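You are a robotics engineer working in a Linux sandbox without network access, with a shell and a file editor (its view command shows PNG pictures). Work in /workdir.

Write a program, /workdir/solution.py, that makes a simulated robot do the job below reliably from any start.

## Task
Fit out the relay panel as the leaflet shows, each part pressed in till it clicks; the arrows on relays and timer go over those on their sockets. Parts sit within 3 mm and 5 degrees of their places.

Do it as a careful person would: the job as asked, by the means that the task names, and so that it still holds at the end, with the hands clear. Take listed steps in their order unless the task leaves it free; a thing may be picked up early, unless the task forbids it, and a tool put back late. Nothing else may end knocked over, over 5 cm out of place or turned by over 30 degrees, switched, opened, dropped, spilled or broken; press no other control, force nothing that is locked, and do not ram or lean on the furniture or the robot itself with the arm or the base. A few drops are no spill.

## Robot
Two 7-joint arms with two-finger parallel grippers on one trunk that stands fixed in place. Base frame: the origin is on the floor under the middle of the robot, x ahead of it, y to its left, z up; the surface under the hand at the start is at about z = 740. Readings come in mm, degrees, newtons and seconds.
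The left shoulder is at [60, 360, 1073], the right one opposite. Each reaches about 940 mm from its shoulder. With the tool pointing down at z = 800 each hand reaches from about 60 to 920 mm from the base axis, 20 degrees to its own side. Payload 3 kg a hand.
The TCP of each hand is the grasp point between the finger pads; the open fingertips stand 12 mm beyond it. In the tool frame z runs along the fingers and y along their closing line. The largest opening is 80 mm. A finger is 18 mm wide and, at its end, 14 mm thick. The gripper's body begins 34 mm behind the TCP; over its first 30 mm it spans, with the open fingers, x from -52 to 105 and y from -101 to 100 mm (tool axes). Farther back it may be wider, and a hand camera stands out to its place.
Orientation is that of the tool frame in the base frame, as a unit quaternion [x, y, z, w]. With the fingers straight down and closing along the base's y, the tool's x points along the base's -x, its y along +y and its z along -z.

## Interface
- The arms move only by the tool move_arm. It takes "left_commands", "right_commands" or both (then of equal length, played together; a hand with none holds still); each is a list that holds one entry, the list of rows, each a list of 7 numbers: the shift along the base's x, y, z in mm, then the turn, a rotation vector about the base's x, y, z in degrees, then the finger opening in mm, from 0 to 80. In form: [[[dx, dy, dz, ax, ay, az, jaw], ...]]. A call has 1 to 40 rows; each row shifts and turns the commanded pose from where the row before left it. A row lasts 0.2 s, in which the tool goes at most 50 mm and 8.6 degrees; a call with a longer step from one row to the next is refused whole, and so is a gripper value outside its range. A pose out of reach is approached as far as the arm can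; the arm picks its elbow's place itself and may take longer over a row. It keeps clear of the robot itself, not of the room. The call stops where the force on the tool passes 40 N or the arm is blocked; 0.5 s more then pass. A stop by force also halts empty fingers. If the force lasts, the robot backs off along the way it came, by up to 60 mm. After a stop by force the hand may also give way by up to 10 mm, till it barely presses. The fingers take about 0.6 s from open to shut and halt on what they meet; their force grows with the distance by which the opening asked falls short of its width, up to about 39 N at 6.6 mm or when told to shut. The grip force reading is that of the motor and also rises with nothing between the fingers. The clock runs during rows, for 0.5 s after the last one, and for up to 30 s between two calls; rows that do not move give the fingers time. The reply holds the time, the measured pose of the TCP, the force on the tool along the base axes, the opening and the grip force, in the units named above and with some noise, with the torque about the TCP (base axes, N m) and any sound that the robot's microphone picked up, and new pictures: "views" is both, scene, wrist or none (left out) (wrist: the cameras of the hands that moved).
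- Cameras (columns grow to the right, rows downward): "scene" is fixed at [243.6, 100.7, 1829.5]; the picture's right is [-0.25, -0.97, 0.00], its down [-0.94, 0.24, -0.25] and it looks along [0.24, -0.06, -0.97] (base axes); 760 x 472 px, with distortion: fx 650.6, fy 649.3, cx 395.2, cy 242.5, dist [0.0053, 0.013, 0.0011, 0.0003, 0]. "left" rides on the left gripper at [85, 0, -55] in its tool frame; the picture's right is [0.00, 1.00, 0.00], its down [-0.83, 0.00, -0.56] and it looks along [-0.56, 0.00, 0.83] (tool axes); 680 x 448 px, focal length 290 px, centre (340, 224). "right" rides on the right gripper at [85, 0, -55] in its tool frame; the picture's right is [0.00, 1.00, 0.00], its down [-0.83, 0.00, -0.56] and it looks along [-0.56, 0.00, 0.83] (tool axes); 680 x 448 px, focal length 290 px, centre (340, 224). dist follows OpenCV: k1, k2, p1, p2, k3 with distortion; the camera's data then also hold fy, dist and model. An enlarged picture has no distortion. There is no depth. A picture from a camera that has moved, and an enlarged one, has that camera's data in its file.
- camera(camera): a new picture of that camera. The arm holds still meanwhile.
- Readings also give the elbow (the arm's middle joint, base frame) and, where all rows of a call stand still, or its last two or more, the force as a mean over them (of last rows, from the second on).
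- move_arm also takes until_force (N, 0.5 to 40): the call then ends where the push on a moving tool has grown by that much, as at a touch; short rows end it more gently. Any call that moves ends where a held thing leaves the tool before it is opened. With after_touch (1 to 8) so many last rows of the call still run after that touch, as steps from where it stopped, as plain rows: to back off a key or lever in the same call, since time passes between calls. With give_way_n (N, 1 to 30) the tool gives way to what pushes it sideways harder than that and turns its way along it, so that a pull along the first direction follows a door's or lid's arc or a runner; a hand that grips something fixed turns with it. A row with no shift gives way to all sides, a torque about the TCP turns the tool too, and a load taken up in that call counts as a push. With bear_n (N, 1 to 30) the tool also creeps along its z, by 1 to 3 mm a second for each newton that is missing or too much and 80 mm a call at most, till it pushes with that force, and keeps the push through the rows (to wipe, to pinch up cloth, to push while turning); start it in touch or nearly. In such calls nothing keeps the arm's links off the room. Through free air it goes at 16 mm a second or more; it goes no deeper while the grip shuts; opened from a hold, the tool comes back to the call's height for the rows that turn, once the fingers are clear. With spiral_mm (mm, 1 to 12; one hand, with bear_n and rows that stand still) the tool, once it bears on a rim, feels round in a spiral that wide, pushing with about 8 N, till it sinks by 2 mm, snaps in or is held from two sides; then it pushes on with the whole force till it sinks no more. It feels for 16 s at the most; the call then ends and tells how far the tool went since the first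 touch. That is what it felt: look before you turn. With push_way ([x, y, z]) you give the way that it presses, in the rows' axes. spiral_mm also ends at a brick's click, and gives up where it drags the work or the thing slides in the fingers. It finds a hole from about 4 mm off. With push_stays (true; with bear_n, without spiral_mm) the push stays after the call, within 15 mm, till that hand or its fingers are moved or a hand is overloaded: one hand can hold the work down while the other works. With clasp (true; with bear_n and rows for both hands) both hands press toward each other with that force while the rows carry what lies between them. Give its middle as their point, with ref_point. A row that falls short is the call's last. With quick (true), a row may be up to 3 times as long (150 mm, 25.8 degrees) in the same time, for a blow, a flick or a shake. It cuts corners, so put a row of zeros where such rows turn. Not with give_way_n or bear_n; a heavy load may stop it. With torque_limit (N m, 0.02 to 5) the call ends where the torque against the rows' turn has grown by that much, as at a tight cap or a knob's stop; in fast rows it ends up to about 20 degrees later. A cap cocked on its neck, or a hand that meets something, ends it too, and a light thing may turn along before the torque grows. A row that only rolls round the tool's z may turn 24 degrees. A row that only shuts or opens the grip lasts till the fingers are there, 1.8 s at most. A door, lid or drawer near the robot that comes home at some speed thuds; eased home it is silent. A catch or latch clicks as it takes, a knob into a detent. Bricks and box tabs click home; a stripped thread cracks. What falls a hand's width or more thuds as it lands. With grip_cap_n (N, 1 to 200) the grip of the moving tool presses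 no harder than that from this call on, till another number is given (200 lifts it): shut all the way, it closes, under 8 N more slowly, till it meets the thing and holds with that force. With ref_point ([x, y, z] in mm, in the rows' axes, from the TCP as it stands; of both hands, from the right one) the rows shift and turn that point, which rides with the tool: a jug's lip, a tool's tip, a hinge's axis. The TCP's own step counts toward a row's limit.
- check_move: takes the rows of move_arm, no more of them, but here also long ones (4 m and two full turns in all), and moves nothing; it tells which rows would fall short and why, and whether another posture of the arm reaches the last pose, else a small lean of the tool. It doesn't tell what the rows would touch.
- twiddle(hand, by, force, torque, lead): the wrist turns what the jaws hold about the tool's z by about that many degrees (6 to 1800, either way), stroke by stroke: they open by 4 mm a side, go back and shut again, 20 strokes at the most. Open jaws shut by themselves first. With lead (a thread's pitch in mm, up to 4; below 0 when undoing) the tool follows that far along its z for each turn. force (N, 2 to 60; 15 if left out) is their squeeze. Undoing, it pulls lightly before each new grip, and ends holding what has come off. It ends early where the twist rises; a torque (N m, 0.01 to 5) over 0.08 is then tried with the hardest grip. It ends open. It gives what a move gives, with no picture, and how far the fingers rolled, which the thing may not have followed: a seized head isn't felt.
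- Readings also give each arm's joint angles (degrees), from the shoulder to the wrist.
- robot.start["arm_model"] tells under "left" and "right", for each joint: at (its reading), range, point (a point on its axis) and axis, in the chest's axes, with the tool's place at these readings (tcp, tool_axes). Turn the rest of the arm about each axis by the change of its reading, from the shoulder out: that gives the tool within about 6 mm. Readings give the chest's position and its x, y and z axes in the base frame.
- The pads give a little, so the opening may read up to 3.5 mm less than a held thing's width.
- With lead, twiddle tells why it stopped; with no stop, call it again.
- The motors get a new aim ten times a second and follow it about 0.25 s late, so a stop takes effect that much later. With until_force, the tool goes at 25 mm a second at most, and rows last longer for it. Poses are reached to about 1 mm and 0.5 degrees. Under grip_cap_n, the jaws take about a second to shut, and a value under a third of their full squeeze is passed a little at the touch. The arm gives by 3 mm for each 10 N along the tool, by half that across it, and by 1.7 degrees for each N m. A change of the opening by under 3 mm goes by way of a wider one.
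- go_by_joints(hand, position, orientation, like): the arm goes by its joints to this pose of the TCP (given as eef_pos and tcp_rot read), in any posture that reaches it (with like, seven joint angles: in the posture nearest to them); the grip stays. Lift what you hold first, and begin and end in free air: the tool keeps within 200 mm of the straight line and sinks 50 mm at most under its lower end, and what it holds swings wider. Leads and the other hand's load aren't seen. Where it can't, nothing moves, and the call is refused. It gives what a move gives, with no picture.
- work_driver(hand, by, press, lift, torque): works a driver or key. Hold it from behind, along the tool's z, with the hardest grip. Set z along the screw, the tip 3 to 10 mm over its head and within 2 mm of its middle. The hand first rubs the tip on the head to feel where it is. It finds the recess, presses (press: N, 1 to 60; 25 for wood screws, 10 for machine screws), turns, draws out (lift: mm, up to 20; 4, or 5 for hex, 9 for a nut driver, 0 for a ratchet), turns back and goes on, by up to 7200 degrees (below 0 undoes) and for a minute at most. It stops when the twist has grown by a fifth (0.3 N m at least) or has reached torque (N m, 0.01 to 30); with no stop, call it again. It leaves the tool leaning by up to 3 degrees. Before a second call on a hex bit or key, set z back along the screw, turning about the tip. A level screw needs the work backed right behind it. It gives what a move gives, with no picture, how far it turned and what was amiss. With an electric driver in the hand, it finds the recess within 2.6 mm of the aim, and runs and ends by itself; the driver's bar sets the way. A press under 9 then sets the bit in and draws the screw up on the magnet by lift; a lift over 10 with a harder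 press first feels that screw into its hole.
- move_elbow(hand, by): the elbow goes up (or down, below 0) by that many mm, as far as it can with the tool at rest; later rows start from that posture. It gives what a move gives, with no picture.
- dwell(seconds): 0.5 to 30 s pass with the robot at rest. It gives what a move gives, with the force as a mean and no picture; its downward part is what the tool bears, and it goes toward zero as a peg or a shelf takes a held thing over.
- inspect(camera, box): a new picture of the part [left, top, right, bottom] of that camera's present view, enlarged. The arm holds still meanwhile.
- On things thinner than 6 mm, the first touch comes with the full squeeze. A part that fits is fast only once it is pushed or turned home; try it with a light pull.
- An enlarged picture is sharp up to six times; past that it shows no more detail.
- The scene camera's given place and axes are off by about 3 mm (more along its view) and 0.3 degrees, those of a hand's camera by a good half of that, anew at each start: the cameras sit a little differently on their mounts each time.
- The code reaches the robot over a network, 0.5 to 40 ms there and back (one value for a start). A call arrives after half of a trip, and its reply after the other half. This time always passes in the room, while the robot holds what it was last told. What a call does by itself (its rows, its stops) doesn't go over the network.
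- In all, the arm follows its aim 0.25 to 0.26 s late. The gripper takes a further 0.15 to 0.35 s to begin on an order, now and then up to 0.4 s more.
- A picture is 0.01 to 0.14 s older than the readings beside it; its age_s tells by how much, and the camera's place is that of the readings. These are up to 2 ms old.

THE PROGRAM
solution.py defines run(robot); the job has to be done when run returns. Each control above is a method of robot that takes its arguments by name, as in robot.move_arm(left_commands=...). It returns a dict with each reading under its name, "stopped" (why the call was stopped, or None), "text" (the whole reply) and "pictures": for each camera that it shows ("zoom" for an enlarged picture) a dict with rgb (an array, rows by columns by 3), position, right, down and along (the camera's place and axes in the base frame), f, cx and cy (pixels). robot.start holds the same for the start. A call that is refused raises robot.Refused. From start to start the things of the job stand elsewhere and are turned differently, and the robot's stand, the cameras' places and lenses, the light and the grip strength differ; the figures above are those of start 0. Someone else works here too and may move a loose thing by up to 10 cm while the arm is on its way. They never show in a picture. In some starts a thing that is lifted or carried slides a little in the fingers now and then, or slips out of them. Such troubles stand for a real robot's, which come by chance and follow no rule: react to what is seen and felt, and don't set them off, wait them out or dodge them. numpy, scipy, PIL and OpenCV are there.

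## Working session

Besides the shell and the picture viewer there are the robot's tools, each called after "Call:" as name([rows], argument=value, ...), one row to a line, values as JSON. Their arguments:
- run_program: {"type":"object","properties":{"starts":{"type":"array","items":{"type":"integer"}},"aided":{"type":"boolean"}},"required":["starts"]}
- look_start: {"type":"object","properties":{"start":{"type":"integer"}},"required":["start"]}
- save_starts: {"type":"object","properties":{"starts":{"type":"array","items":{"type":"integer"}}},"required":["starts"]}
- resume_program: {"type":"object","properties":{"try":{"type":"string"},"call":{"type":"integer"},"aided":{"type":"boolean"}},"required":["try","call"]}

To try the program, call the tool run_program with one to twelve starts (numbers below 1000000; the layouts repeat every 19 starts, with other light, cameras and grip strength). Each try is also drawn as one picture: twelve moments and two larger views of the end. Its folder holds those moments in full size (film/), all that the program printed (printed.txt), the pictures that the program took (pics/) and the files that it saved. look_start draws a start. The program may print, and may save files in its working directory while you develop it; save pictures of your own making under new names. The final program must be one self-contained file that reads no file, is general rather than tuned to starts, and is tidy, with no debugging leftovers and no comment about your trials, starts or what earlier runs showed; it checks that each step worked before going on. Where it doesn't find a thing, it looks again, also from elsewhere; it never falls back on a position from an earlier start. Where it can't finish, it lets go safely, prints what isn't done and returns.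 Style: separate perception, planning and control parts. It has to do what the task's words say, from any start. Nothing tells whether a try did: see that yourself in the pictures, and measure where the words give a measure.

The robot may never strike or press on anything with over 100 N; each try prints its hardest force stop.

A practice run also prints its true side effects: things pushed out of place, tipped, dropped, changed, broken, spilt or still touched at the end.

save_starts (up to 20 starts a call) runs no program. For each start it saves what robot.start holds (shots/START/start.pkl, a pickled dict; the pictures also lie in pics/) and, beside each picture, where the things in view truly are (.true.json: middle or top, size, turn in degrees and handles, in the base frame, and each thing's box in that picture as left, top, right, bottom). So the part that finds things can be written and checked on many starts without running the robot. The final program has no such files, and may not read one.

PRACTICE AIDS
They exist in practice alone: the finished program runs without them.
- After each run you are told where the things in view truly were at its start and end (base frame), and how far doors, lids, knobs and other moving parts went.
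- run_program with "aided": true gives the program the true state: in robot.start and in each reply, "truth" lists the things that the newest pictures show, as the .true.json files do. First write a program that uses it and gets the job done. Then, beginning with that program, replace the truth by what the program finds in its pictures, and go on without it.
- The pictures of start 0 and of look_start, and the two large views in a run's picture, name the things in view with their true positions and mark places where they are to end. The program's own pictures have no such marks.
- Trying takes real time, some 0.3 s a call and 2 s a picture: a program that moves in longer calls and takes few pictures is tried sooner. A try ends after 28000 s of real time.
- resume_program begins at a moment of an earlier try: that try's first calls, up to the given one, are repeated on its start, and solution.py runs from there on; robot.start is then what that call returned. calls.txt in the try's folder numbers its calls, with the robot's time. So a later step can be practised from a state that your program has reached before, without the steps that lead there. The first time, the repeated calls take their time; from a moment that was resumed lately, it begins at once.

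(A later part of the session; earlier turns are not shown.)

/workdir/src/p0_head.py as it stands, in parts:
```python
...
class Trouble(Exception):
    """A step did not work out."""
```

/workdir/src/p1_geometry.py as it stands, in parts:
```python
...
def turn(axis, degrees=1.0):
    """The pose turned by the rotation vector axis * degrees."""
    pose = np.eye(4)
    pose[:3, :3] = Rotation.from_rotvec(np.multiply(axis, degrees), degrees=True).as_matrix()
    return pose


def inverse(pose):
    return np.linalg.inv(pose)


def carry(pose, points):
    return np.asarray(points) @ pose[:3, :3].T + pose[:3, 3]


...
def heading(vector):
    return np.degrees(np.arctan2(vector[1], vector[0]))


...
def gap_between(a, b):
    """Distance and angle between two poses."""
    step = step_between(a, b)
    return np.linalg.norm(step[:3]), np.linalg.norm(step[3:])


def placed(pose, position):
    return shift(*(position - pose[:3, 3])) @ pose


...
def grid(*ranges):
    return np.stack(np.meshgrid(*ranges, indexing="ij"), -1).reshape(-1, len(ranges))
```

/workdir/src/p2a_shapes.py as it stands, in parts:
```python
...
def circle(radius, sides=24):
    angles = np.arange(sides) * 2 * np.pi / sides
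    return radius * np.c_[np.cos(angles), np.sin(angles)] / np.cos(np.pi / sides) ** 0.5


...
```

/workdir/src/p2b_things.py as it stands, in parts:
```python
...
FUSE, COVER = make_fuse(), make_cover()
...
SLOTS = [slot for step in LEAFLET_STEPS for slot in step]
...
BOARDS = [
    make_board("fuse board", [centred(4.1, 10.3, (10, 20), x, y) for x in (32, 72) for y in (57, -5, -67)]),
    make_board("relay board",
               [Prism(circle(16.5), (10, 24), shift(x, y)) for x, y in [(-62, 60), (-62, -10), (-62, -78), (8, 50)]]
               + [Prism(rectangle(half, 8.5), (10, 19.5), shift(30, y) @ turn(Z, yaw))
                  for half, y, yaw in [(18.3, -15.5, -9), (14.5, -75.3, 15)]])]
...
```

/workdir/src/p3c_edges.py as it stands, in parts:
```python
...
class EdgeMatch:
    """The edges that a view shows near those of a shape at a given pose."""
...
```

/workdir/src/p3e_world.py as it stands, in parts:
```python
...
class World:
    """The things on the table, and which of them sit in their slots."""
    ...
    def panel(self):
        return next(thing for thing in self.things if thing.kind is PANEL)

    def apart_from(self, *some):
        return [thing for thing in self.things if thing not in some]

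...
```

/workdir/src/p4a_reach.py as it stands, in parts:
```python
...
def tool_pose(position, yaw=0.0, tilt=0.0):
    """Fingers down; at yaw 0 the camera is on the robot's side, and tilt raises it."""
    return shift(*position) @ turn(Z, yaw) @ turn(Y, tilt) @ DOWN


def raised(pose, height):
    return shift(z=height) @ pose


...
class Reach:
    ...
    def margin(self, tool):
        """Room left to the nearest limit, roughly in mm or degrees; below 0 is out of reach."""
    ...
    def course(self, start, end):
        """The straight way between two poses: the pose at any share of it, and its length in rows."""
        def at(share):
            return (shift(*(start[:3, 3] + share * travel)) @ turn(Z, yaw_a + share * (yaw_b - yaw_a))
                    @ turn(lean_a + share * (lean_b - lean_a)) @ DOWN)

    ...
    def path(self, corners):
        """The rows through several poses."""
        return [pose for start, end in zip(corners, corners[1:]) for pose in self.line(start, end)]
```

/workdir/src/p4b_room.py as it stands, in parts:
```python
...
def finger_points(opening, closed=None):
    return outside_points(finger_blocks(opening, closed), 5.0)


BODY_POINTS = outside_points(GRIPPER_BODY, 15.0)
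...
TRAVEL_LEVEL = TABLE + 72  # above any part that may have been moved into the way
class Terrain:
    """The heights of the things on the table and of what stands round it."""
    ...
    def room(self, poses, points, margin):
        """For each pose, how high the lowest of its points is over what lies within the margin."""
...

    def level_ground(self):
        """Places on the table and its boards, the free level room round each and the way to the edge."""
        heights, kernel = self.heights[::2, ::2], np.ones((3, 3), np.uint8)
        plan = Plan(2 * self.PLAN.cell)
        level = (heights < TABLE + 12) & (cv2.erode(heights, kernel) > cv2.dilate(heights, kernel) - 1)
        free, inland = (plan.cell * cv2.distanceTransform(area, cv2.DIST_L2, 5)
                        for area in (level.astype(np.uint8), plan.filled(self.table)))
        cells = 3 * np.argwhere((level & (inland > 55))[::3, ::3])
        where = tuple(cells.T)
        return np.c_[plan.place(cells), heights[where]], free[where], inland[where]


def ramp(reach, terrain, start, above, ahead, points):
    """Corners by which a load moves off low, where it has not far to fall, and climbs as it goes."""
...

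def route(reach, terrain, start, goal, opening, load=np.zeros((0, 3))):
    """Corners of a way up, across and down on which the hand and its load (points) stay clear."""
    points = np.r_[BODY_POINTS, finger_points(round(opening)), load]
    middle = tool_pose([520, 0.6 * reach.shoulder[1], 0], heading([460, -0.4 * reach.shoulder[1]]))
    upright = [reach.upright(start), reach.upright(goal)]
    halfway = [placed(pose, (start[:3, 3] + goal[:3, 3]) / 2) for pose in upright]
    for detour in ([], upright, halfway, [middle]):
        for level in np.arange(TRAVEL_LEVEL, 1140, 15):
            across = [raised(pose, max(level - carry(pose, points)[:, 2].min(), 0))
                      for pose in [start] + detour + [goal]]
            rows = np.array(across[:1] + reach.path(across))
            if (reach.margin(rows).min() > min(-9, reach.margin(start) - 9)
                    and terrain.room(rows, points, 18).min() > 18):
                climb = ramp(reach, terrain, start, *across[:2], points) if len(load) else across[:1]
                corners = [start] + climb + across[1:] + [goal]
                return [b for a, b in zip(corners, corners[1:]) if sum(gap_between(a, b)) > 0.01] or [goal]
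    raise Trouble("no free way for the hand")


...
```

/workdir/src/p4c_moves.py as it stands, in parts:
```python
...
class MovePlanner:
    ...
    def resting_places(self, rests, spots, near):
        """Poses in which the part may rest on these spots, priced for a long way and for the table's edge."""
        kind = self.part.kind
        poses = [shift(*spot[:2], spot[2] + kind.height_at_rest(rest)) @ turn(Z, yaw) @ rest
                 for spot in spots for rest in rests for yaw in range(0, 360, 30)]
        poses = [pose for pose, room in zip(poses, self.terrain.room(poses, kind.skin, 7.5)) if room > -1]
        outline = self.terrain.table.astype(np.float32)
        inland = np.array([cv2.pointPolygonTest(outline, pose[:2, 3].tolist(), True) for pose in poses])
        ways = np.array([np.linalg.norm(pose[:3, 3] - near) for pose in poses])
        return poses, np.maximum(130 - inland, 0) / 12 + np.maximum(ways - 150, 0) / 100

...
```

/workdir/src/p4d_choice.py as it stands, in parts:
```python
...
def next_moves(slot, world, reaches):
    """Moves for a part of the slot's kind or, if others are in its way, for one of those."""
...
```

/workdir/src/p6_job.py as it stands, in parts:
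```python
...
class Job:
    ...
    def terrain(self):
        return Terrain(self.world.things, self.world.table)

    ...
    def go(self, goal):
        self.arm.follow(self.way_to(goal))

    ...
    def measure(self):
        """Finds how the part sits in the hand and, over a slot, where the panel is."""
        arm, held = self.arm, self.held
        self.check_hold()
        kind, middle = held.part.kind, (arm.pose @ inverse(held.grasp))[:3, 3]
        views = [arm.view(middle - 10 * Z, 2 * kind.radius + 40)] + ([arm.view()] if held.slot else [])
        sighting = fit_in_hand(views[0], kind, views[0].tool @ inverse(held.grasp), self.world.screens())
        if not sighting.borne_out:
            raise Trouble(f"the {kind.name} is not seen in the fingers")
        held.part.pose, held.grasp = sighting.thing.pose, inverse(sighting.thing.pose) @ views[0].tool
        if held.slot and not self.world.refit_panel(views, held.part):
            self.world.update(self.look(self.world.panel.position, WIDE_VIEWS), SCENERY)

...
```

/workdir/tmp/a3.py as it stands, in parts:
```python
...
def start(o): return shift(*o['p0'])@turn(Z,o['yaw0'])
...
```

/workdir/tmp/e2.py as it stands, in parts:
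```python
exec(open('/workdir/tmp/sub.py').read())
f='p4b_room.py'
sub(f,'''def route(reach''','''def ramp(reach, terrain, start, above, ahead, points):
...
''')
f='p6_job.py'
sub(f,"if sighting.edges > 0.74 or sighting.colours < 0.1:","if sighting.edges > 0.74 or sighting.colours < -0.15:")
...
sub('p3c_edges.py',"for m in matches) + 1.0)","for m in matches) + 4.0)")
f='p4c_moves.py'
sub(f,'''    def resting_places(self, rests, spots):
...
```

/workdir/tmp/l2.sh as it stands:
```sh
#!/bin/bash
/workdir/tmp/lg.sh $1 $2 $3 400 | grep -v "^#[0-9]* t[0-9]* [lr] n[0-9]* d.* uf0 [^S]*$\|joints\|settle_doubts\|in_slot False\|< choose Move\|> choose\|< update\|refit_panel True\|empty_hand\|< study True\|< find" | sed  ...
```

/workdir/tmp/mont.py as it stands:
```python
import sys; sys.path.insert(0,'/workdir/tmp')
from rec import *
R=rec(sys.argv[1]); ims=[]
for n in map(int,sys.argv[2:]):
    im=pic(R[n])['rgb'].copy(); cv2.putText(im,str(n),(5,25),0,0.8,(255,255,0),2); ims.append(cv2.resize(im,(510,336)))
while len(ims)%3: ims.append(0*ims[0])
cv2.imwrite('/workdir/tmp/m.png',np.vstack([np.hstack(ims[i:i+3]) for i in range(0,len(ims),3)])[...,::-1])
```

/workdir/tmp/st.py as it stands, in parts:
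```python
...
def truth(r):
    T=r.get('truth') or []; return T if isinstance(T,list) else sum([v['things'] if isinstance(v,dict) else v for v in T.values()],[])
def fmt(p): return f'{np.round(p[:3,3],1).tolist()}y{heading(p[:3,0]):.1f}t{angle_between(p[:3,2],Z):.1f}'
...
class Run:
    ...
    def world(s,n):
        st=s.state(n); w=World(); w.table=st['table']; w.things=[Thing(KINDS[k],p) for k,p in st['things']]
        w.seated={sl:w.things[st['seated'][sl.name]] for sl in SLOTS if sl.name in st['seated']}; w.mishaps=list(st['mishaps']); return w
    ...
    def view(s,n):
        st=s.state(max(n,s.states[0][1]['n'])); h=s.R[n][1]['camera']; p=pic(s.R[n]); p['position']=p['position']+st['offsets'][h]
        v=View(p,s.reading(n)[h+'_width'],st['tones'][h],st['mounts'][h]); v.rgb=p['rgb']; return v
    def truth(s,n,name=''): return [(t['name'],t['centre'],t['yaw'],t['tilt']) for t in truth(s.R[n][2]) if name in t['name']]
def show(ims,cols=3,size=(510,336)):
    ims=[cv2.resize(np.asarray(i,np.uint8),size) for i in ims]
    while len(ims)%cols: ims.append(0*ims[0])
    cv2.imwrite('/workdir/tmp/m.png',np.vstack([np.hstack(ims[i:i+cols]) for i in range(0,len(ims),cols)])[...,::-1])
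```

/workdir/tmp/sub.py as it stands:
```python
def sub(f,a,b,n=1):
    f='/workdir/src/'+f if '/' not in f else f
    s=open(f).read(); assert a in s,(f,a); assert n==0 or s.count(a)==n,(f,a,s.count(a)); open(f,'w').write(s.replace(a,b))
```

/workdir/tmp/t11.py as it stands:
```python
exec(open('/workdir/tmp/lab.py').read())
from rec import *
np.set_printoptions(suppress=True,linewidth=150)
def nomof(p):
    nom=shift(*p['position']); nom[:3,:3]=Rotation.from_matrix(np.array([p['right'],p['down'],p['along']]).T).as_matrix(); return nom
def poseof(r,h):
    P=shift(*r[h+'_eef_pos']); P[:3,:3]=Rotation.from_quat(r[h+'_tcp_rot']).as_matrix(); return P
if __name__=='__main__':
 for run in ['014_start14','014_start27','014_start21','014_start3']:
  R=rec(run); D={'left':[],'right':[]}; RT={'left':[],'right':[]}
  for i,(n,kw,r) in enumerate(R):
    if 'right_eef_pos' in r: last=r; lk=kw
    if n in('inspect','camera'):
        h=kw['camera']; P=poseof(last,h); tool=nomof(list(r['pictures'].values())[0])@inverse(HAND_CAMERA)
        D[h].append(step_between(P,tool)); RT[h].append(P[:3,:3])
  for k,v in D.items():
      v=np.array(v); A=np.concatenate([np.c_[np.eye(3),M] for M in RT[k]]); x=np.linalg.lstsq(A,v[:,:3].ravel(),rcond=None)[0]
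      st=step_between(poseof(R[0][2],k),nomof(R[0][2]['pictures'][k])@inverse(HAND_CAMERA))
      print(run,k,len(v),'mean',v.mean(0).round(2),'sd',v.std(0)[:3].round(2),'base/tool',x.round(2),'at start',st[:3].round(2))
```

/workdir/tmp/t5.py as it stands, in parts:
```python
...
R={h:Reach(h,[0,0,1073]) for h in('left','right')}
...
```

View /workdir/tmp/m.png

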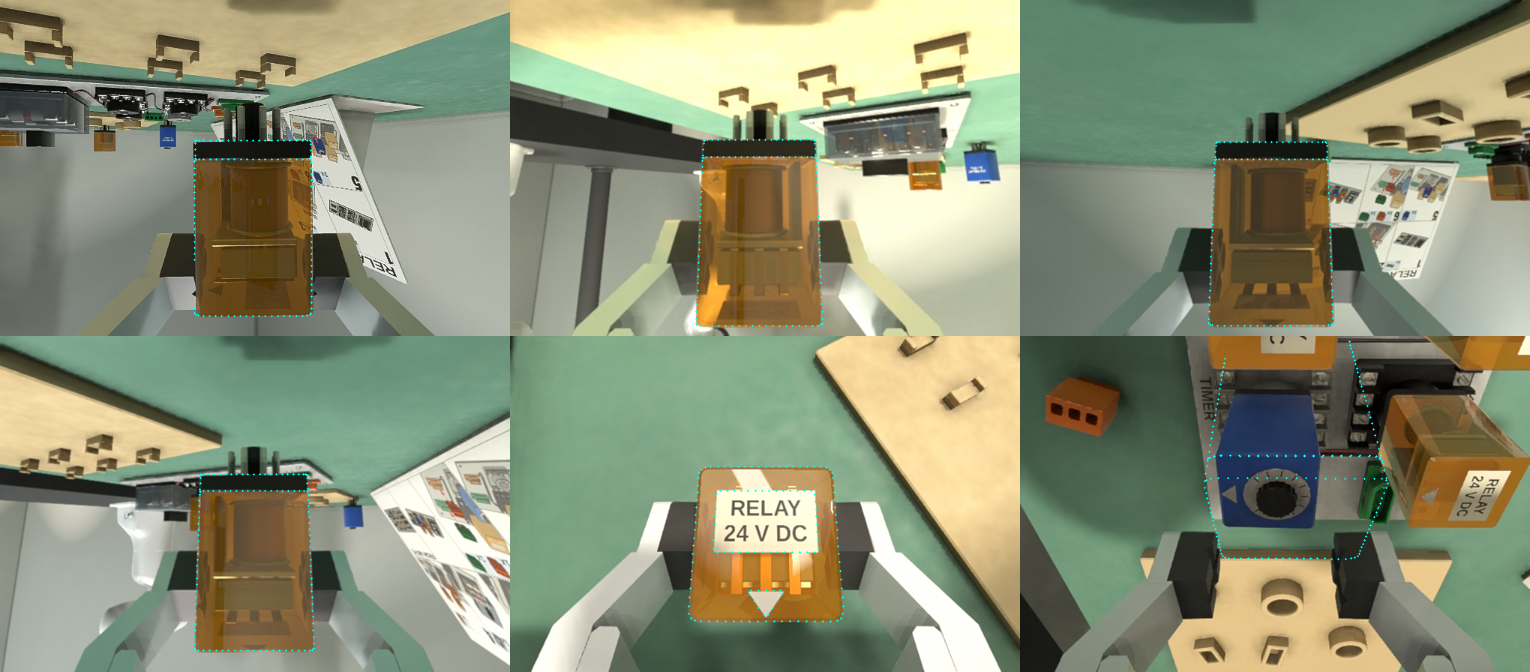

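```bash
cd /workdir; python3 - <<'E'
exec(open('/workdir/tmp/sub.py').read())
sub('p6_job.py','''        if not sighting.borne_out:
            raise Trouble(f"the {kind.name} is not seen in the fingers")
''','''        as_expected = sighting.borne_out and np.linalg.norm(sighting.thing.position - middle) < 6
        if not as_expected and sighting.edges < 0.8:
            raise Trouble(f"the {kind.name} is not seen in the fingers")
''')
E
cat > tmp/a6.py <<'E'
exec(open('/workdir/tmp/st.py').read())
import re,glob,os
for d in sorted(glob.glob('/workdir/runs/019_*')+glob.glob('/workdir/runs/022_*')):
    run=os.path.basename(d); L=open(d+'/log.txt').read().split('\n'); r=None; held=None
    for i,l in enumerate(L):
        m=re.match(r'> pick Move\((.*?)@(\[.*?\]).*-> (\[.*?\])',l)
        if m: held=m[1]; src=np.array(eval(m[2])); dst=np.array(eval(m[3]))
        if l.startswith('> look_round') and held:
            prev='\n'.join(L[max(0,i-14):i])
            if 'w0.0' not in prev and 'w0.1' not in prev: continue
            r=r or Run(run); n=int(re.findall(r'#(\d+)',prev)[-1]); at=np.array(eval(l.split(' ',2)[2]))
            w=r.world(n); P=inverse(w.panel.pose); tb=w.table.astype(np.float32)
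            up=[x for x in L[i:] if x.startswith('< update')][0]
            found=[np.array(eval(x)) for x in re.findall(held+r'@(\[.*?\])',up)]
            f=min(found,key=lambda p:np.linalg.norm(p[:2]-at[:2])) if found else np.zeros(3)
            print(run,n,held,'z',at[2],'panel frame',carry(P,at)[:2].round(),'from',carry(P,src)[:2].round(),'to',carry(P,dst)[:2].round(),'inland %.0f'%cv2.pointPolygonTest(tb,at[:2].tolist(),True),'went %.0f'%np.linalg.norm(f[:2]-at[:2]),f[2])
E
OMP_NUM_THREADS=1 python3 tmp/a6.py
```

```text
019_start38 597 green plug z 838.5 panel frame [320. 128.] from [320. 129.] to [116.  30.] inland 333 went 2 755.0
019_start38 643 green plug z 823.5 panel frame [116.  30.] from [319. 129.] to [116.  30.] inland 234 went 24 756.3
019_start41 523 timer z 895.4 panel frame [160.  82.] from [200. 130.] to [ 54. -34.] inland 304 went 44 773.3
019_start42 519 green plug z 837.3 panel frame [-22. 161.] from [ 77. 109.] to [-24. 159.] inland 263 went 62 754.3
019_start42 563 green plug z 838.6 panel frame [-41. 163.] from [ 33. 132.] to [-42. 161.] inland 262 went 55 755.4
019_start42 822 orange plug z 830.4 panel frame [106. 185.] from [110. 228.] to [103. 159.] inland 297 went 62 748.1
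019_start45 261 fuse cover z 858.5 panel frame [-126.  -21.] from [-340. -190.] to [-96.  -0.] inland 292 went 134 778.4
019_start45 334 relay z 864.3 panel frame [ 136. -164.] from [ 135. -166.] to [-10.  34.] inland 104 went 80 756.5
019_start46 185 fuse z 825.3 panel frame [-205. -104.] from [-204. -103.] to [-326.  179.] inland 118 went 1 757.0
019_start48 257 fuse cover z 861.4 panel frame [-148.   47.] from [-245.  133.] to [-96.  -0.] inland 250 went 46 773.4
019_start48 431 relay z 864.7 panel frame [ 321. -110.] from [ 332. -112.] to [-10. -34.] inland 99 went 10 780.6
019_start49 230 fuse cover z 819.5 panel frame [-328.  -76.] from [-327.  -76.] to [-96.   0.] inland 122 went 2 774.6
019_start49 272 fuse cover z 860.0 panel frame [-269.  -63.] from [-326.  -79.] to [-96.  -0.] inland 140 went 21 779.8
019_start49 528 relay z 864.9 panel frame [259. -58.] from [466. -80.] to [-10. -34.] inland 166 went 183 756.1
019_start49 705 green plug z 839.8 panel frame [287. 126.] from [288. 127.] to [116.  30.] inland 350 went 2 753.5
022_start71 665 orange plug z 838.4 panel frame [117.  40.] from [118. 325.] to [116. -30.] inland 70 went 23 761.4
022_start74 621 orange plug z 867.6 panel frame [114. -29.] from [-29. 155.] to [116. -30.] inland 113 went 460 0.0
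022_start76 487 relay z 840.7 panel frame [  4. 142.] from [ -2. 157.] to [54. 34.] inland 346 went 40 756.3
022_start76 777 green plug z 805.7 panel frame [115.  31.] from [316. 134.] to [116.  31.] inland 234 went 7 778.4
022_start81 404 relay z 870.8 panel frame [114.  -8.] from [ 283. -123.] to [54. 34.] inland 218 went 56 762.0
```

```bash
cd /workdir; python3 - <<'E'
exec(open('/workdir/tmp/sub.py').read())
sub('p4b_room.py','''    def level_ground(self):''','''    def inland(self, place):
        """How far a place is from the table's edge."""
        return cv2.pointPolygonTest(self.table.astype(np.float32), place[:2].tolist(), True)

    def level_ground(self):''')
sub('p4c_moves.py','''        outline = self.terrain.table.astype(np.float32)
        inland = np.array([cv2.pointPolygonTest(outline, pose[:2, 3].tolist(), True) for pose in poses])
''','''        inland = np.array([self.terrain.inland(pose[:3, 3]) for pose in poses])
''')
sub('p4b_room.py','''def route(reach, terrain, start, goal, opening, load=np.zeros((0, 3))):
    """Corners of a way up, across and down on which the hand and its load (points) stay clear."""
    points = np.r_[BODY_POINTS, finger_points(round(opening)), load]
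    middle = tool_pose([520, 0.6 * reach.shoulder[1], 0], heading([460, -0.4 * reach.shoulder[1]]))
    upright = [reach.upright(start), reach.upright(goal)]
    halfway = [placed(pose, (start[:3, 3] + goal[:3, 3]) / 2) for pose in upright]
    for detour in ([], upright, halfway, [middle]):
        for level in np.arange(TRAVEL_LEVEL, 1140, 15):
            across = [raised(pose, max(level - carry(pose, points)[:, 2].min(), 0))
                      for pose in [start] + detour + [goal]]
            rows = np.array(across[:1] + reach.path(across))
            if (reach.margin(rows).min() > min(-9, reach.margin(start) - 9)
                    and terrain.room(rows, points, 18).min() > 18):
                climb = ramp(reach, terrain, start, *across[:2], points) if len(load) else across[:1]
                corners = [start] + climb + across[1:] + [goal]
                return [b for a, b in zip(corners, corners[1:]) if sum(gap_between(a, b)) > 0.01] or [goal]
    raise Trouble("no free way for the hand")
''','''def bypasses(reach, terrain, start, goal):
    """Poses by which a load may go round tall things rather than over them, the shortest way first."""
    at, _ = reach.course(start, goal)
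    ends, found = np.array([start[:3, 3], goal[:3, 3]]), []
    for radius, yaw in grid((70, 130), range(0, 360, 20)):
        place = ends[1] + carry(turn(Z, yaw), radius * X)
        legs = np.linalg.norm((place - ends)[:, :2], axis=1)
        if legs.sum() < np.linalg.norm(ends[1] - ends[0]) + 130 and terrain.inland(place) > 110:
            found.append((legs.sum(), placed(at(legs[0] / legs.sum()), place)))
    return [pose for _, pose in sorted(found, key=lambda item: item[0])]


def route(reach, terrain, start, goal, opening, load=np.zeros((0, 3))):
    """Corners of a way up, across and down on which the hand and its load (points) stay clear."""
    points = np.r_[BODY_POINTS, finger_points(round(opening)), load]
    middle = tool_pose([520, 0.6 * reach.shoulder[1], 0], heading([460, -0.4 * reach.shoulder[1]]))
    upright = [reach.upright(start), reach.upright(goal)]
    halfway = [placed(pose, (start[:3, 3] + goal[:3, 3]) / 2) for pose in upright]
    ways = list(itertools.product([[], upright, halfway, [middle]], np.arange(TRAVEL_LEVEL, 1140, 15)))
    if len(load):
        ways[2:2] = [([pose], TRAVEL_LEVEL) for pose in bypasses(reach, terrain, start, goal)]
    for detour, level in ways:
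        across = [raised(pose, max(level - carry(pose, points)[:, 2].min(), 0)) for pose in [start, *detour, goal]]
        rows = np.array(across[:1] + reach.path(across))
        if (reach.margin(rows).min() > min(-9, reach.margin(start) - 9)
                and terrain.room(rows, points, 18).min() > 18):
            climb = ramp(reach, terrain, start, *across[:2], points) if len(load) else across[:1]
            corners = [start] + climb + across[1:] + [goal]
            return [b for a, b in zip(corners, corners[1:]) if sum(gap_between(a, b)) > 0.01] or [goal]
    raise Trouble("no free way for the hand")
''')
E
cat tmp/t9.py
```

```text
exec(open('/workdir/tmp/t5.py').read().rsplit('if __name__',1)[0])
for s in map(int,sys.argv[1:]):
    W=World(); W.table,W.things=world(s); out=[]; t0=time.time(); R['right'].wall=W.table[:,1].min()
    for slot in SLOTS:
        for it in range(6):
            ms=next_moves(slot,W,R)
            if not ms:
                L=[p for p in W.loose() if p.kind is slot.kind]; out.append(f'NONE:{slot.name}{[np.round(p.position).tolist() for p in L]}'); L[0].pose=W.panel.pose@slot.seat; W.seated[slot]=L[0]; break
            b=ms[0]
            try:
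                T=Terrain(W.apart_from(b.part),W.table); r=route(R[b.side],T,raised(b.part.pose@b.grasp,22),raised(b.goal@b.grasp,42),b.width,carry(inverse(b.grasp),b.part.kind.skin)); hh=max(p[2,3] for p in r); low=np.linalg.norm((r[0]-b.part.pose@b.grasp)[:2,3])>9 or np.linalg.norm((r[1]-b.part.pose@b.grasp)[:2,3])>9 and r[1][2,3]>r[0][2,3]+5
            except Trouble: hh=9999
            out.append(f"{'' if b.slot else '>' if b.part.kind is slot.kind else '['+b.part.kind.name+']'}{b.side[0]}{b.cost:.0f}{'' if low else '^'}"+(f'h{hh-740:.0f}' if hh>960 else '')); b.part.pose=b.goal
            if b.slot: W.seated[slot]=b.part; break
        else: out.append('LOOP')
    print(s,s%19,round(time.time()-t0),*out,flush=True)
```

```bash
cd /workdir; python3 - <<'E'
s=open('tmp/t9.py').read()
s=s.replace("hh=max(p[2,3] for p in r);","ld=carry(inverse(b.grasp),b.part.kind.skin); hh=max(carry(p,ld)[:,2].min() for p in r); nc=sum(np.linalg.norm((p-q)[:2,3])>5 for p,q in zip(r,r[1:]));").replace("(f'h{hh-740:.0f}' if hh>960 else '')","(f'h{hh-740:.0f}' if hh>815 else '')+'*'*int(nc>1+low)")
open('tmp/t9.py','w').write(s)
E
export OMP_NUM_THREADS=1; (python3 tmp/t9.py 0 20 21 3 23 24 25 26 27 > tmp/o1.txt 2>&1 & python3 tmp/t9.py 9 10 11 12 13 14 15 16 17 18 > tmp/o2.txt 2>&1; wait); cat tmp/o1.txt tmp/o2.txt
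```

```text
0 0 24 r1 r9 >l17 l5 l1 l0h87 l3 >l27 l0h102 l0 r3 l2
20 1 29 l0 >r18 l5 >l23 l5 l0 r1 r5h87 >l18 r0 r0 >r24 r2h117 l2
21 2 8 l0 l4 l5 l0 l0 l0 r2 r0 r2 r2
3 3 39 l0 [relay]l0 l4 >l8 l5 l2 l0 r0^ l0 r0 l3 l5
23 4 24 l0 l5 l7 l0 l0 r0 r0h102 >r21 l1h102 r2 >r34 >r19 l2
24 5 46 >l12^ l0 >l18 l4 >l20 l5 l1 l0 l2 >l34^h87 >l16 l0 l0 >r20 r2 r6
25 6 27 l2 l13 >l21 l5 r4 l0 r1h87 [timer]l0 >l17 l0h102 l0h102 l2 l2
26 7 35 l0 l5 >l17 l5 l0 l0 l1 >r29h87 >r16 l0 r2 r2 l2
27 8 13 l0 l4 >l17 l5 l1 r0 l0h87 l0 l0 r2 r3
9 9 35 l0 l5 l5 l1 r0h87 r2 >r39 >r16 r0 r0h87 l2 r16
10 10 15 l0 l4 >l18 l5 l1 r0 r1 r1 r0h87 >r15 r2 r7
11 11 25 l0 l6 r6 l0 r0 >r18 r0 >l19 l0h87 r3 r4 >r16 r2
12 12 15 l2 r7 l12 l0 l1h87 l1h87 >r25 l0 l0 l2 r2
13 13 20 l0 r4 l5 l0 l0h87 r0 l0 r1 >r34^ >r22 l3 l2
14 14 12 r3 r7 >l18 r4 >l15 r2 r0 r0 r2h102 r0h102 r2h102 r4
15 15 10 r1 l4 r6 l2 l0 l2 l2 l0h87 r6 >r22 r2
16 16 9 r0 l7 l8 l1 r1 l2 r5 r1h87 >r20 r2 r4
17 17 12 l1 r6 >l23h87 l4 l0 l0 l0 l2h102 r0h102 r2h102 l2h102
18 18 33 l0 l5 >l24 l5 l0 r0 r1h87 >r30 >r16 r0 l1 r2 >r15 r2
```

```bash
cd /workdir; cat > tmp/a7.py <<'E'
exec(open('/workdir/tmp/t5.py').read().rsplit('if __name__',1)[0])
for s in (17,14):
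    W=World(); W.table,W.things=world(s); R['right'].wall=W.table[:,1].min()
    for slot in SLOTS:
        for it in range(6):
            b=next_moves(slot,W,R)[0]
            T=Terrain(W.apart_from(b.part),W.table); st,go=raised(b.part.pose@b.grasp,22),raised(b.goal@b.grasp,42); ld=carry(inverse(b.grasp),b.part.kind.skin)
            r=route(R[b.side],T,st,go,b.width,ld); hh=max(carry(p,ld)[:,2].min() for p in r)
            if hh>830:
                P=inverse(W.panel.pose); pts=np.r_[BODY_POINTS,finger_points(round(b.width)),ld]
                print(s,slot.name,hh,carry(P,st[:3,3]).round(),carry(P,go[:3,3]).round(),'inland',T.inland(go[:3,3]))
                for p in bypasses(R[b.side],T,st,go):
                    across=[raised(q,max(TRAVEL_LEVEL-carry(q,pts)[:,2].min(),0)) for q in (st,p,go)]; rows=np.array(across[:1]+R[b.side].path(across)); rm=T.room(rows,pts,18)
                    print('   ',carry(P,p[:3,3]).round(),R[b.side].margin(rows).min().round(),rm.min().round(),carry(P,rows[rm.argmin()][:3,3]).round())
            b.part.pose=b.goal
            if b.slot: W.seated[slot]=b.part; break
E
OMP_NUM_THREADS=1 python3 tmp/a7.py
```

```text
17 relay K3 842.0 [ 29. 420.  74.] [-10. -34. 110.] inland 235.52447509765625
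    [  3.  35. 110.] 9.0 -6.0 [  6.  69. 125.]
    [ 15.  94. 110.] 9.0 -6.0 [ 10.  68. 125.]
    [-21.  35. 110.] 9.0 -6.0 [-17.  69. 125.]
    [-30.  94. 110.] 9.0 -6.0 [-26.  68. 125.]
    [ 26.  26. 110.] 9.0 -6.0 [ 26.  61. 125.]
    [-44.  27. 110.] 9.0 -6.0 [-37.  62. 125.]
    [ 57.  77. 110.] 9.0 -6.0 [ 57.  80. 125.]
    [ 44.  10. 110.] 9.0 -6.0 [ 42.  67. 125.]
    [-73.  80. 110.] 9.0 -6.0 [-51.  40. 125.]
    [-63.  12. 110.] 9.0 -6.0 [-55.  46. 125.]
    [ 56. -11. 110.] 9.0 -6.0 [ 51.  73. 125.]
    [ 91.  48. 110.] 9.0 -6.0 [ 89.  60. 125.]
    [-75.  -9. 110.] 9.0 7.0 [-61.  51. 125.]
    [-108.   51.  110.] 9.0 7.0 [-52.   2. 125.]
    [ 60. -35. 110.] 9.0 -6.0 [ 52.  79. 125.]
    [-80. -33. 110.] 9.0 7.0 [-59.  56. 125.]
    [ 55. -59. 110.] 9.0 -6.0 [ 49.  61. 125.]
    [-76. -57. 110.] 9.0 -6.0 [-50.  63. 125.]
    [-131.   13.  110.] 9.0 7.0 [-126.   25.  125.]
    [ 43. -80. 110.] 9.0 -6.0 [ 39.  74. 125.]
    [-64. -78. 110.] 9.0 -6.0 [-36.  75. 125.]
    [ 24. -95. 110.] 9.0 -6.0 [ 25.  63. 125.]
17 timer 842.0 [-169.  347.   85.] [ 54. -34. 111.] inland 175.01132202148438
    [ 20.  27. 111.] 40.0 -6.0 [ -9.  76. 125.]
    [ -9.  80. 111.] 40.0 -6.0 [ -3.  68. 125.]
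    [  1.  12. 111.] 41.0 -6.0 [-25.  63. 125.]
    [ 43.  35. 111.] 39.0 -6.0 [ 32.  51. 125.]
    [-44.  51. 111.] 41.0 -6.0 [-46.  55. 125.]
    [ 34.  94. 111.] 37.0 -6.0 [ 41.  48. 125.]
    [-11.  -9. 111.] 41.0 -6.0 [-35.  45. 125.]
    [ 67.  35. 111.] 38.0 -6.0 [ 55.  50. 125.]
    [-16. -33. 111.] 41.0 -6.0 [-39.  25. 125.]
    [-67.  13. 111.] 41.0 -6.0 [-24.  -4. 125.]
    [ 90.  26. 111.] 37.0 -6.0 [ 51.  75. 125.]
    [ 79.  94. 111.] 34.0 -6.0 [ 70.  48. 125.]
    [-12. -57. 111.] 41.0 -6.0 [-48.  36. 125.]
    [-76. -32. 111.] 41.0 -6.0 [-29. -33. 125.]
    [ -0. -78. 111.] 41.0 -6.0 [-39.  19. 125.]
    [ 18. -94. 111.] 41.0 -6.0 [-37.  36. 125.]
    [-69. -76. 111.] 41.0 -6.0 [-25. -61. 125.]
    [  41. -103.  111.] 41.0 -6.0 [-39.  67. 125.]
    [119. -59. 111.] 38.0 -6.0 [ 35.  60. 125.]
17 green plug X1 842.0 [-156.  113.   49.] [116.  30.  83.] inland 95.55279541015625
    [51. 55. 83.] 37.0 -6.0 [-31.  78.  99.]
    [-5. 77. 83.] 37.0 -6.0 [-16.  79.  99.]
    [46. 31. 83.] 37.0 -6.0 [-34.  63.  99.]
    [63. 76. 83.] 34.0 -6.0 [61. 76. 99.]
    [-14.  32.  83.] 37.0 -6.0 [-45.  50.  99.]
    [50.  7. 83.] 37.0 -7.0 [47.  8. 99.]
    [ 18. 115.  83.] 33.0 -6.0 [74. 66. 99.]
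    [ 62. -14.  83.] 37.0 -11.0 [51. -8. 99.]
    [ -7. -12.  83.] 37.0 -7.0 [22. -2. 99.]
    [ 53. 144.  83.] 26.0 2.0 [97. 65. 99.]
    [ 80. -30.  83.] 37.0 -11.0 [44. -8. 99.]
    [ 15. -52.  83.] 37.0 -11.0 [ 23. -45.  99.]
    [103. -39.  83.] 37.0 -11.0 [37. -0. 99.]
    [ 49. -81.  83.] 37.0 -11.0 [ 68. -50.  99.]
17 orange plug X2 842.0 [-28. 156.  50.] [116. -30.  83.] inland 115.08688354492188
    [82. 31. 83.] 48.0 -6.0 [46. 72. 99.]
    [63. 16. 83.] 48.0 -7.0 [74.  7. 99.]
    [53. 84. 83.] 48.0 -6.0 [55. 80. 99.]
    [18. 55. 83.] 48.0 -7.0 [75.  5. 99.]
    [51. -5. 83.] 48.0 -11.0 [48.  1. 99.]
    [ 46. -29.  83.] 48.0 -11.0 [38. -9. 99.]
    [-5. 17. 83.] 48.0 -11.0 [49. -4. 99.]
    [ 50. -53.  83.] 48.0 -11.0 [ 36. -15.  99.]
    [-14. -28.  83.] 48.0 -11.0 [ 21. -28.  99.]
    [ 62. -74.  83.] 48.0 -11.0 [34. -4. 99.]
    [ 80. -90.  83.] 48.0 -11.0 [40.  1. 99.]
    [103. -99.  83.] 48.0 -11.0 [54. -5. 99.]
    [ -7. -72.  83.] 48.0 -11.0 [ 46. -54.  99.]
14 relay K3 842.0 [129. 214.  74.] [-10. -34. 110.] inland 205.06903076171875
    [ 17.  30. 110.] 30.0 -6.0 [ 44.  74. 125.]
    [ 41.  86. 110.] 30.0 -6.0 [ 34.  69. 125.]
    [ 38.  17. 110.] 30.0 -6.0 [ 65.  77. 125.]
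    [ -6.  36. 110.] 30.0 -6.0 [ 16.  66. 125.]
    [ 52.  -2. 110.] 30.0 -6.0 [ 79.  73. 125.]
    [ -3.  96. 110.] 30.0 -6.0 [ -4.  75. 125.]
    [-30.  33. 110.] 30.0 -6.0 [  5.  73. 125.]
    [ 59. -25. 110.] 30.0 -6.0 [ 88.  73. 125.]
    [-52.  22. 110.] 30.0 -6.0 [ -1.  76. 125.]
    [ 58. -50. 110.] 30.0 -6.0 [ 87.  58. 125.]
    [-48.  90. 110.] 30.0 -6.0 [-41.  68. 125.]
    [-69.   4. 110.] 30.0 -6.0 [ -0.  77. 125.]
    [ 49. -72. 110.] 30.0 -6.0 [ 87.  63. 125.]
    [-78. -18. 110.] 30.0 -6.0 [  6.  77. 125.]
    [ 32. -90. 110.] 30.0 -6.0 [ 81.  63. 125.]
    [-88.  70. 110.] 30.0 -6.0 [-45.  12. 125.]
    [-79. -43. 110.] 30.0 -6.0 [ 13.  71. 125.]
    [  10. -101.  110.] 30.0 -6.0 [ 77.  76. 125.]
    [-72. -66. 110.] 30.0 -6.0 [ 29.  75. 125.]
14 timer 842.0 [-152.  304.   85.] [ 54. -34. 111.] inland 141.54608154296875
    [ 12.  22. 111.] 59.0 -6.0 [ -9.  57. 125.]
    [-24.  70. 111.] 59.0 -6.0 [-26.  72. 125.]
    [ 34.  33. 111.] 56.0 -6.0 [ 10.  67. 125.]
    [ 16.  90. 111.] 53.0 -6.0 [ 25.  61. 125.]
    [ -5.   4. 111.] 59.0 -6.0 [-36.  67. 125.]
    [ 58.  36. 111.] 51.0 -6.0 [ 31.  70. 125.]
    [-55.  37. 111.] 59.0 -6.0 [-55.  37. 125.]
    [-14. -18. 111.] 59.0 -6.0 [-43.  49. 125.]
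    [ 61.  96. 111.] 46.0 -6.0 [ 59.  59. 125.]
    [-15. -43. 111.] 59.0 -6.0 [-44.  30. 125.]
    [-73.  -5. 111.] 59.0 -6.0 [-36. -13. 125.]
    [ -8. -66. 111.] 59.0 -6.0 [-51.  43. 125.]
    [  6. -85. 111.] 59.0 -6.0 [-40.  29. 125.]
    [-75. -50. 111.] 44.0 -6.0 [-38. -45. 125.]
    [ 27. -98. 111.] 59.0 -6.0 [-41.  54. 125.]
    [  50. -104.  111.] 59.0 -6.0 [-26.  50. 125.]
14 green plug X1 842.0 [ 42. 169.  49.] [116.  30.  83.] inland 72.20855712890625
    [ 38. 134.  83.] 37.0 -6.0 [91. 63. 99.]
    [57. 68. 83.] 37.0 -6.0 [56. 77. 99.]
    [48. 46. 83.] 37.0 -6.0 [46. 77. 99.]
    [  7. 101.  83.] 37.0 -6.0 [51. 72. 99.]
    [47. 21. 83.] 37.0 -6.0 [45. 75. 99.]
    [54. -2. 83.] 37.0 -11.0 [53.  1. 99.]
    [-11.  59.  83.] 37.0 -6.0 [-5. 70. 99.]
    [ 68. -21.  83.] 37.0 -11.0 [66. -7. 99.]
```

```bash
cd /workdir; cp tmp/src_bak3/p4b_room.py tmp/src_bak3/p4c_moves.py src/; sh tmp/l2.sh 022_start75 176 260 230 | head -50; python3 tmp/mont.py 022_start75 183 185 190
```

```text
< examine S(fuse@[617.7, 143.8, 755.2]y-149.9t0.0 c0.61 e0.78) 
> pick Move(fuse@[617.7, 143.8, 755.2]y-149.9t0.0 left grasp[-15.0, 0.0, 8.5] lean0.0 w13.7 gap8.0  rel8.0 -> [744.0, 54.0, 747.2]y-120.0t0.0 None c23.5)
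#188 t341 l n4 d[0.0, 0.0, -18.3] uf6 -> [630.4, 151.6, 805.6] F[-0.6, 0.0, 0.1] w80.0 
< hover S(fuse@[615.5, 141.4, 755.2]y-149.6t0.0 c0.50 e0.71)
#191 t344 l n2 d[-2.2, -2.4, -5.0] uf5 -> [627.5, 149.9, 800.4] F[-0.3, 1.0, 0.0] w29.6 
#192 t345 l n6 d[0.3, -0.3, -21.9] uf5 -> [627.4, 148.9, 778.1] F[0.5, -0.2, -0.2] w29.6 
#193 t347 l n8 d[0.3, 0.0, -14.8] uf5 -> [628.4, 149.1, 773.5] F[1.6, -0.5, 0.1] w29.6 STOP5n
! pick the fingers met something above the fuse
PRINT front fuse: the fingers met something above the fuse
#195 t353 l n20 d[0.0, 0.0, 96.5] uf10 -> [628.6, 150.2, 868.6] F[-0.1, 0.7, 0.3] w29.6 
> look_round [617.7, 143.8, 755.2]
> study fuse@[615.8, 142.6, 757.7]y-149.2t0.0
< examine S(fuse@[616.1, 144.0, 757.3]y30.0t0.0 c0.72 e0.73) 
< examine S(fuse@[616.6, 143.5, 756.7]y-151.2t0.0 c0.71 e0.72) 
> pick Move(fuse@[616.6, 143.5, 756.7]y-151.2t0.0 left grasp[-23.8, 0.0, 9.2] lean22.5 w13.7 gap8.0  rel8.0 -> [609.0, 54.0, 747.2]y-90.0t0.0 None c27.9)
#243 t454 l n4 d[0.0, 0.0, -18.6] uf6 -> [636.6, 155.3, 807.4] F[-0.3, 0.1, 0.1] w79.9 
< hover S(fuse@[615.7, 143.5, 756.7]y-149.8t0.0 c0.70 e0.79)
#246 t457 l n2 d[-0.9, 0.5, -4.8] uf5 -> [636.2, 155.8, 803.1] F[0.6, -0.3, 0.4] w29.2 
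#247 t459 l n6 d[0.0, -0.1, -22.0] uf5 -> [636.2, 154.7, 781.7] F[0.6, -0.2, -0.7] w29.2 
#248 t461 l n8 d[0.0, 0.2, -15.2] uf5 -> [636.1, 154.7, 765.5] F[0.2, -0.3, -0.3] w29.2 
#250 t464 l n8 d[0.0, 0.0, 22.0] uf20 -> [636.9, 154.4, 788.3] F[-0.3, -1.6, 0.0] w13.6 
#253 t472 l n6 d[0.0, 0.0, -30.0] uf6 -> [608.6, 77.7, 797.5] F[-0.3, 0.5, -0.4] w13.6 
< fit_in_hand S(fuse@[607.7, 54.2, 789.3]y-89.9t0.2 c0.70 e0.92)
< choose_for_held Move(fuse@[607.7, 54.2, 789.3]y-89.9t0.2 left grasp[-23.6, 0.9, 8.3] lean22.5 w13.7 gap0.0  rel8.0 -> [609.0, 54.0, 747.2]y-90.0t0.0 None c0.9) 
> put_down
#256 t473 l n2 d[1.1, 0.1, -5.3] uf4 -> [610.0, 77.1, 792.9] F[0.1, 0.1, -0.6] w13.6 
#257 t475 l n9 d[-0.0, 0.1, -33.1] uf4 -> [609.0, 77.0, 759.5] F[0.9, -0.6, -0.5] w13.6 
#258 t478 l n12 d[0.3, 0.2, -7.0] uf2 -> [609.4, 77.0, 755.5] F[-0.1, 0.1, 0.2] w13.6 STOP9n
> let_go
#260 t482 l n11 d[0.0, 0.0, 42.0] uf6 -> [608.4, 77.3, 797.6] F[0.0, -0.3, -0.3] w29.4 Traceback (most recent call last):
  File "/workdir/tmp/mont.py", line 5, in <module>
    im=pic(R[n])['rgb'].copy(); cv2.putText(im,str(n),(5,25),0,0.8,(255,255,0),2); ims.append(cv2.resize(im,(510,336)))
       ~~~^^^^^^
  File "/workdir/tmp/rec.py", line 8, in pic
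    p=dict(list(e[2]['pictures'].values())[0]); p['rgb']=cv2.imdecode(p['rgb'],1); return p
           ~~~~~~~~~~~~~~~~~~~~~~~~~~~~~~~^^^
IndexError: list index out of range
```

```bash
cd /workdir; cat > tmp/a8.py <<'E'
exec(open('/workdir/tmp/st.py').read())
r=Run('022_start75'); ns=[n for n in range(160,192) if r.R[n][0] in('inspect','camera')]; print(ns)
print(r.truth(ns[-1]))
w=r.world(186); print([ (t.kind.name,fmt(t.pose)) for t in w.things])
ims=[]
for n in ns[-6:]:
    v=r.view(n); im=v.rgb.copy()
    for t in w.things:
        if t.kind is FUSE or t.kind in BOARDS:
            m=EdgeMatch(v,t.kind.shape,t.pose,1)
            for p in m.pixels: cv2.circle(im,tuple(np.rint(p).astype(int)),1,(0,255,255),-1)
    ims.append(im)
show(ims[-4:],2,(680,448))
E
OMP_NUM_THREADS=1 python3 tmp/a8.py
```

```text
[163, 164, 170, 177, 180, 183, 190]
[('relay panel', [639.0, -125.0, 759.0], -88.0, 0), ('cartridge fuse', [616.0, 143.0, 757.0], 31.0, 22), ('cartridge fuse', [669.0, -28.0, 773.0], -89.0, 2), ('cartridge fuse', [636.0, -29.0, 773.0], -88.0, 2), ('fuse cover', [568.0, 267.0, 775.0], -120.0, 0), ('amber relay', [767.0, -81.0, 771.0], 54.0, 0), ('amber relay', [623.0, -408.0, 777.0], 90.0, 90), ('amber relay', [489.0, -111.0, 771.0], 82.0, 0), ('blue timer', [477.0, -293.0, 774.0], 165.0, 0), ('green terminal plug', [757.0, -422.0, 754.0], 116.0, 0), ('orange terminal plug', [472.0, -482.0, 754.0], 122.0, 0), ('fuse board', [606.0, 191.0, 750.0], -90.0, 0)]
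[('leaflet', '[970.5, -174.2, 740.0]y-84.0t0.0'), ('panel', '[639.0, -124.0, 740.0]y-89.0t0.0'), ('fuse board', '[606.5, 192.5, 740.0]y-90.1t0.0'), ('relay board', '[625.7, -389.8, 740.0]y-90.2t0.0'), ('fuse cover', '[569.5, 266.1, 775.1]y60.3t0.0'), ('timer', '[479.0, -293.2, 771.5]y164.3t0.0'), ('relay', '[625.6, -409.2, 774.9]y89.8t90.0'), ('relay', '[767.6, -82.1, 771.2]y52.3t0.0'), ('relay', '[491.9, -111.5, 770.2]y82.6t0.0'), ('green plug', '[757.7, -423.8, 752.6]y118.7t0.0'), ('orange plug', '[474.4, -483.0, 752.1]y122.0t0.0'), ('fuse', '[617.7, 143.8, 755.2]y-149.9t0.0'), ('fuse', '[637.4, -28.0, 773.0]y-89.0t0.0'), ('fuse', '[670.4, -27.4, 773.0]y91.0t0.0')]
```

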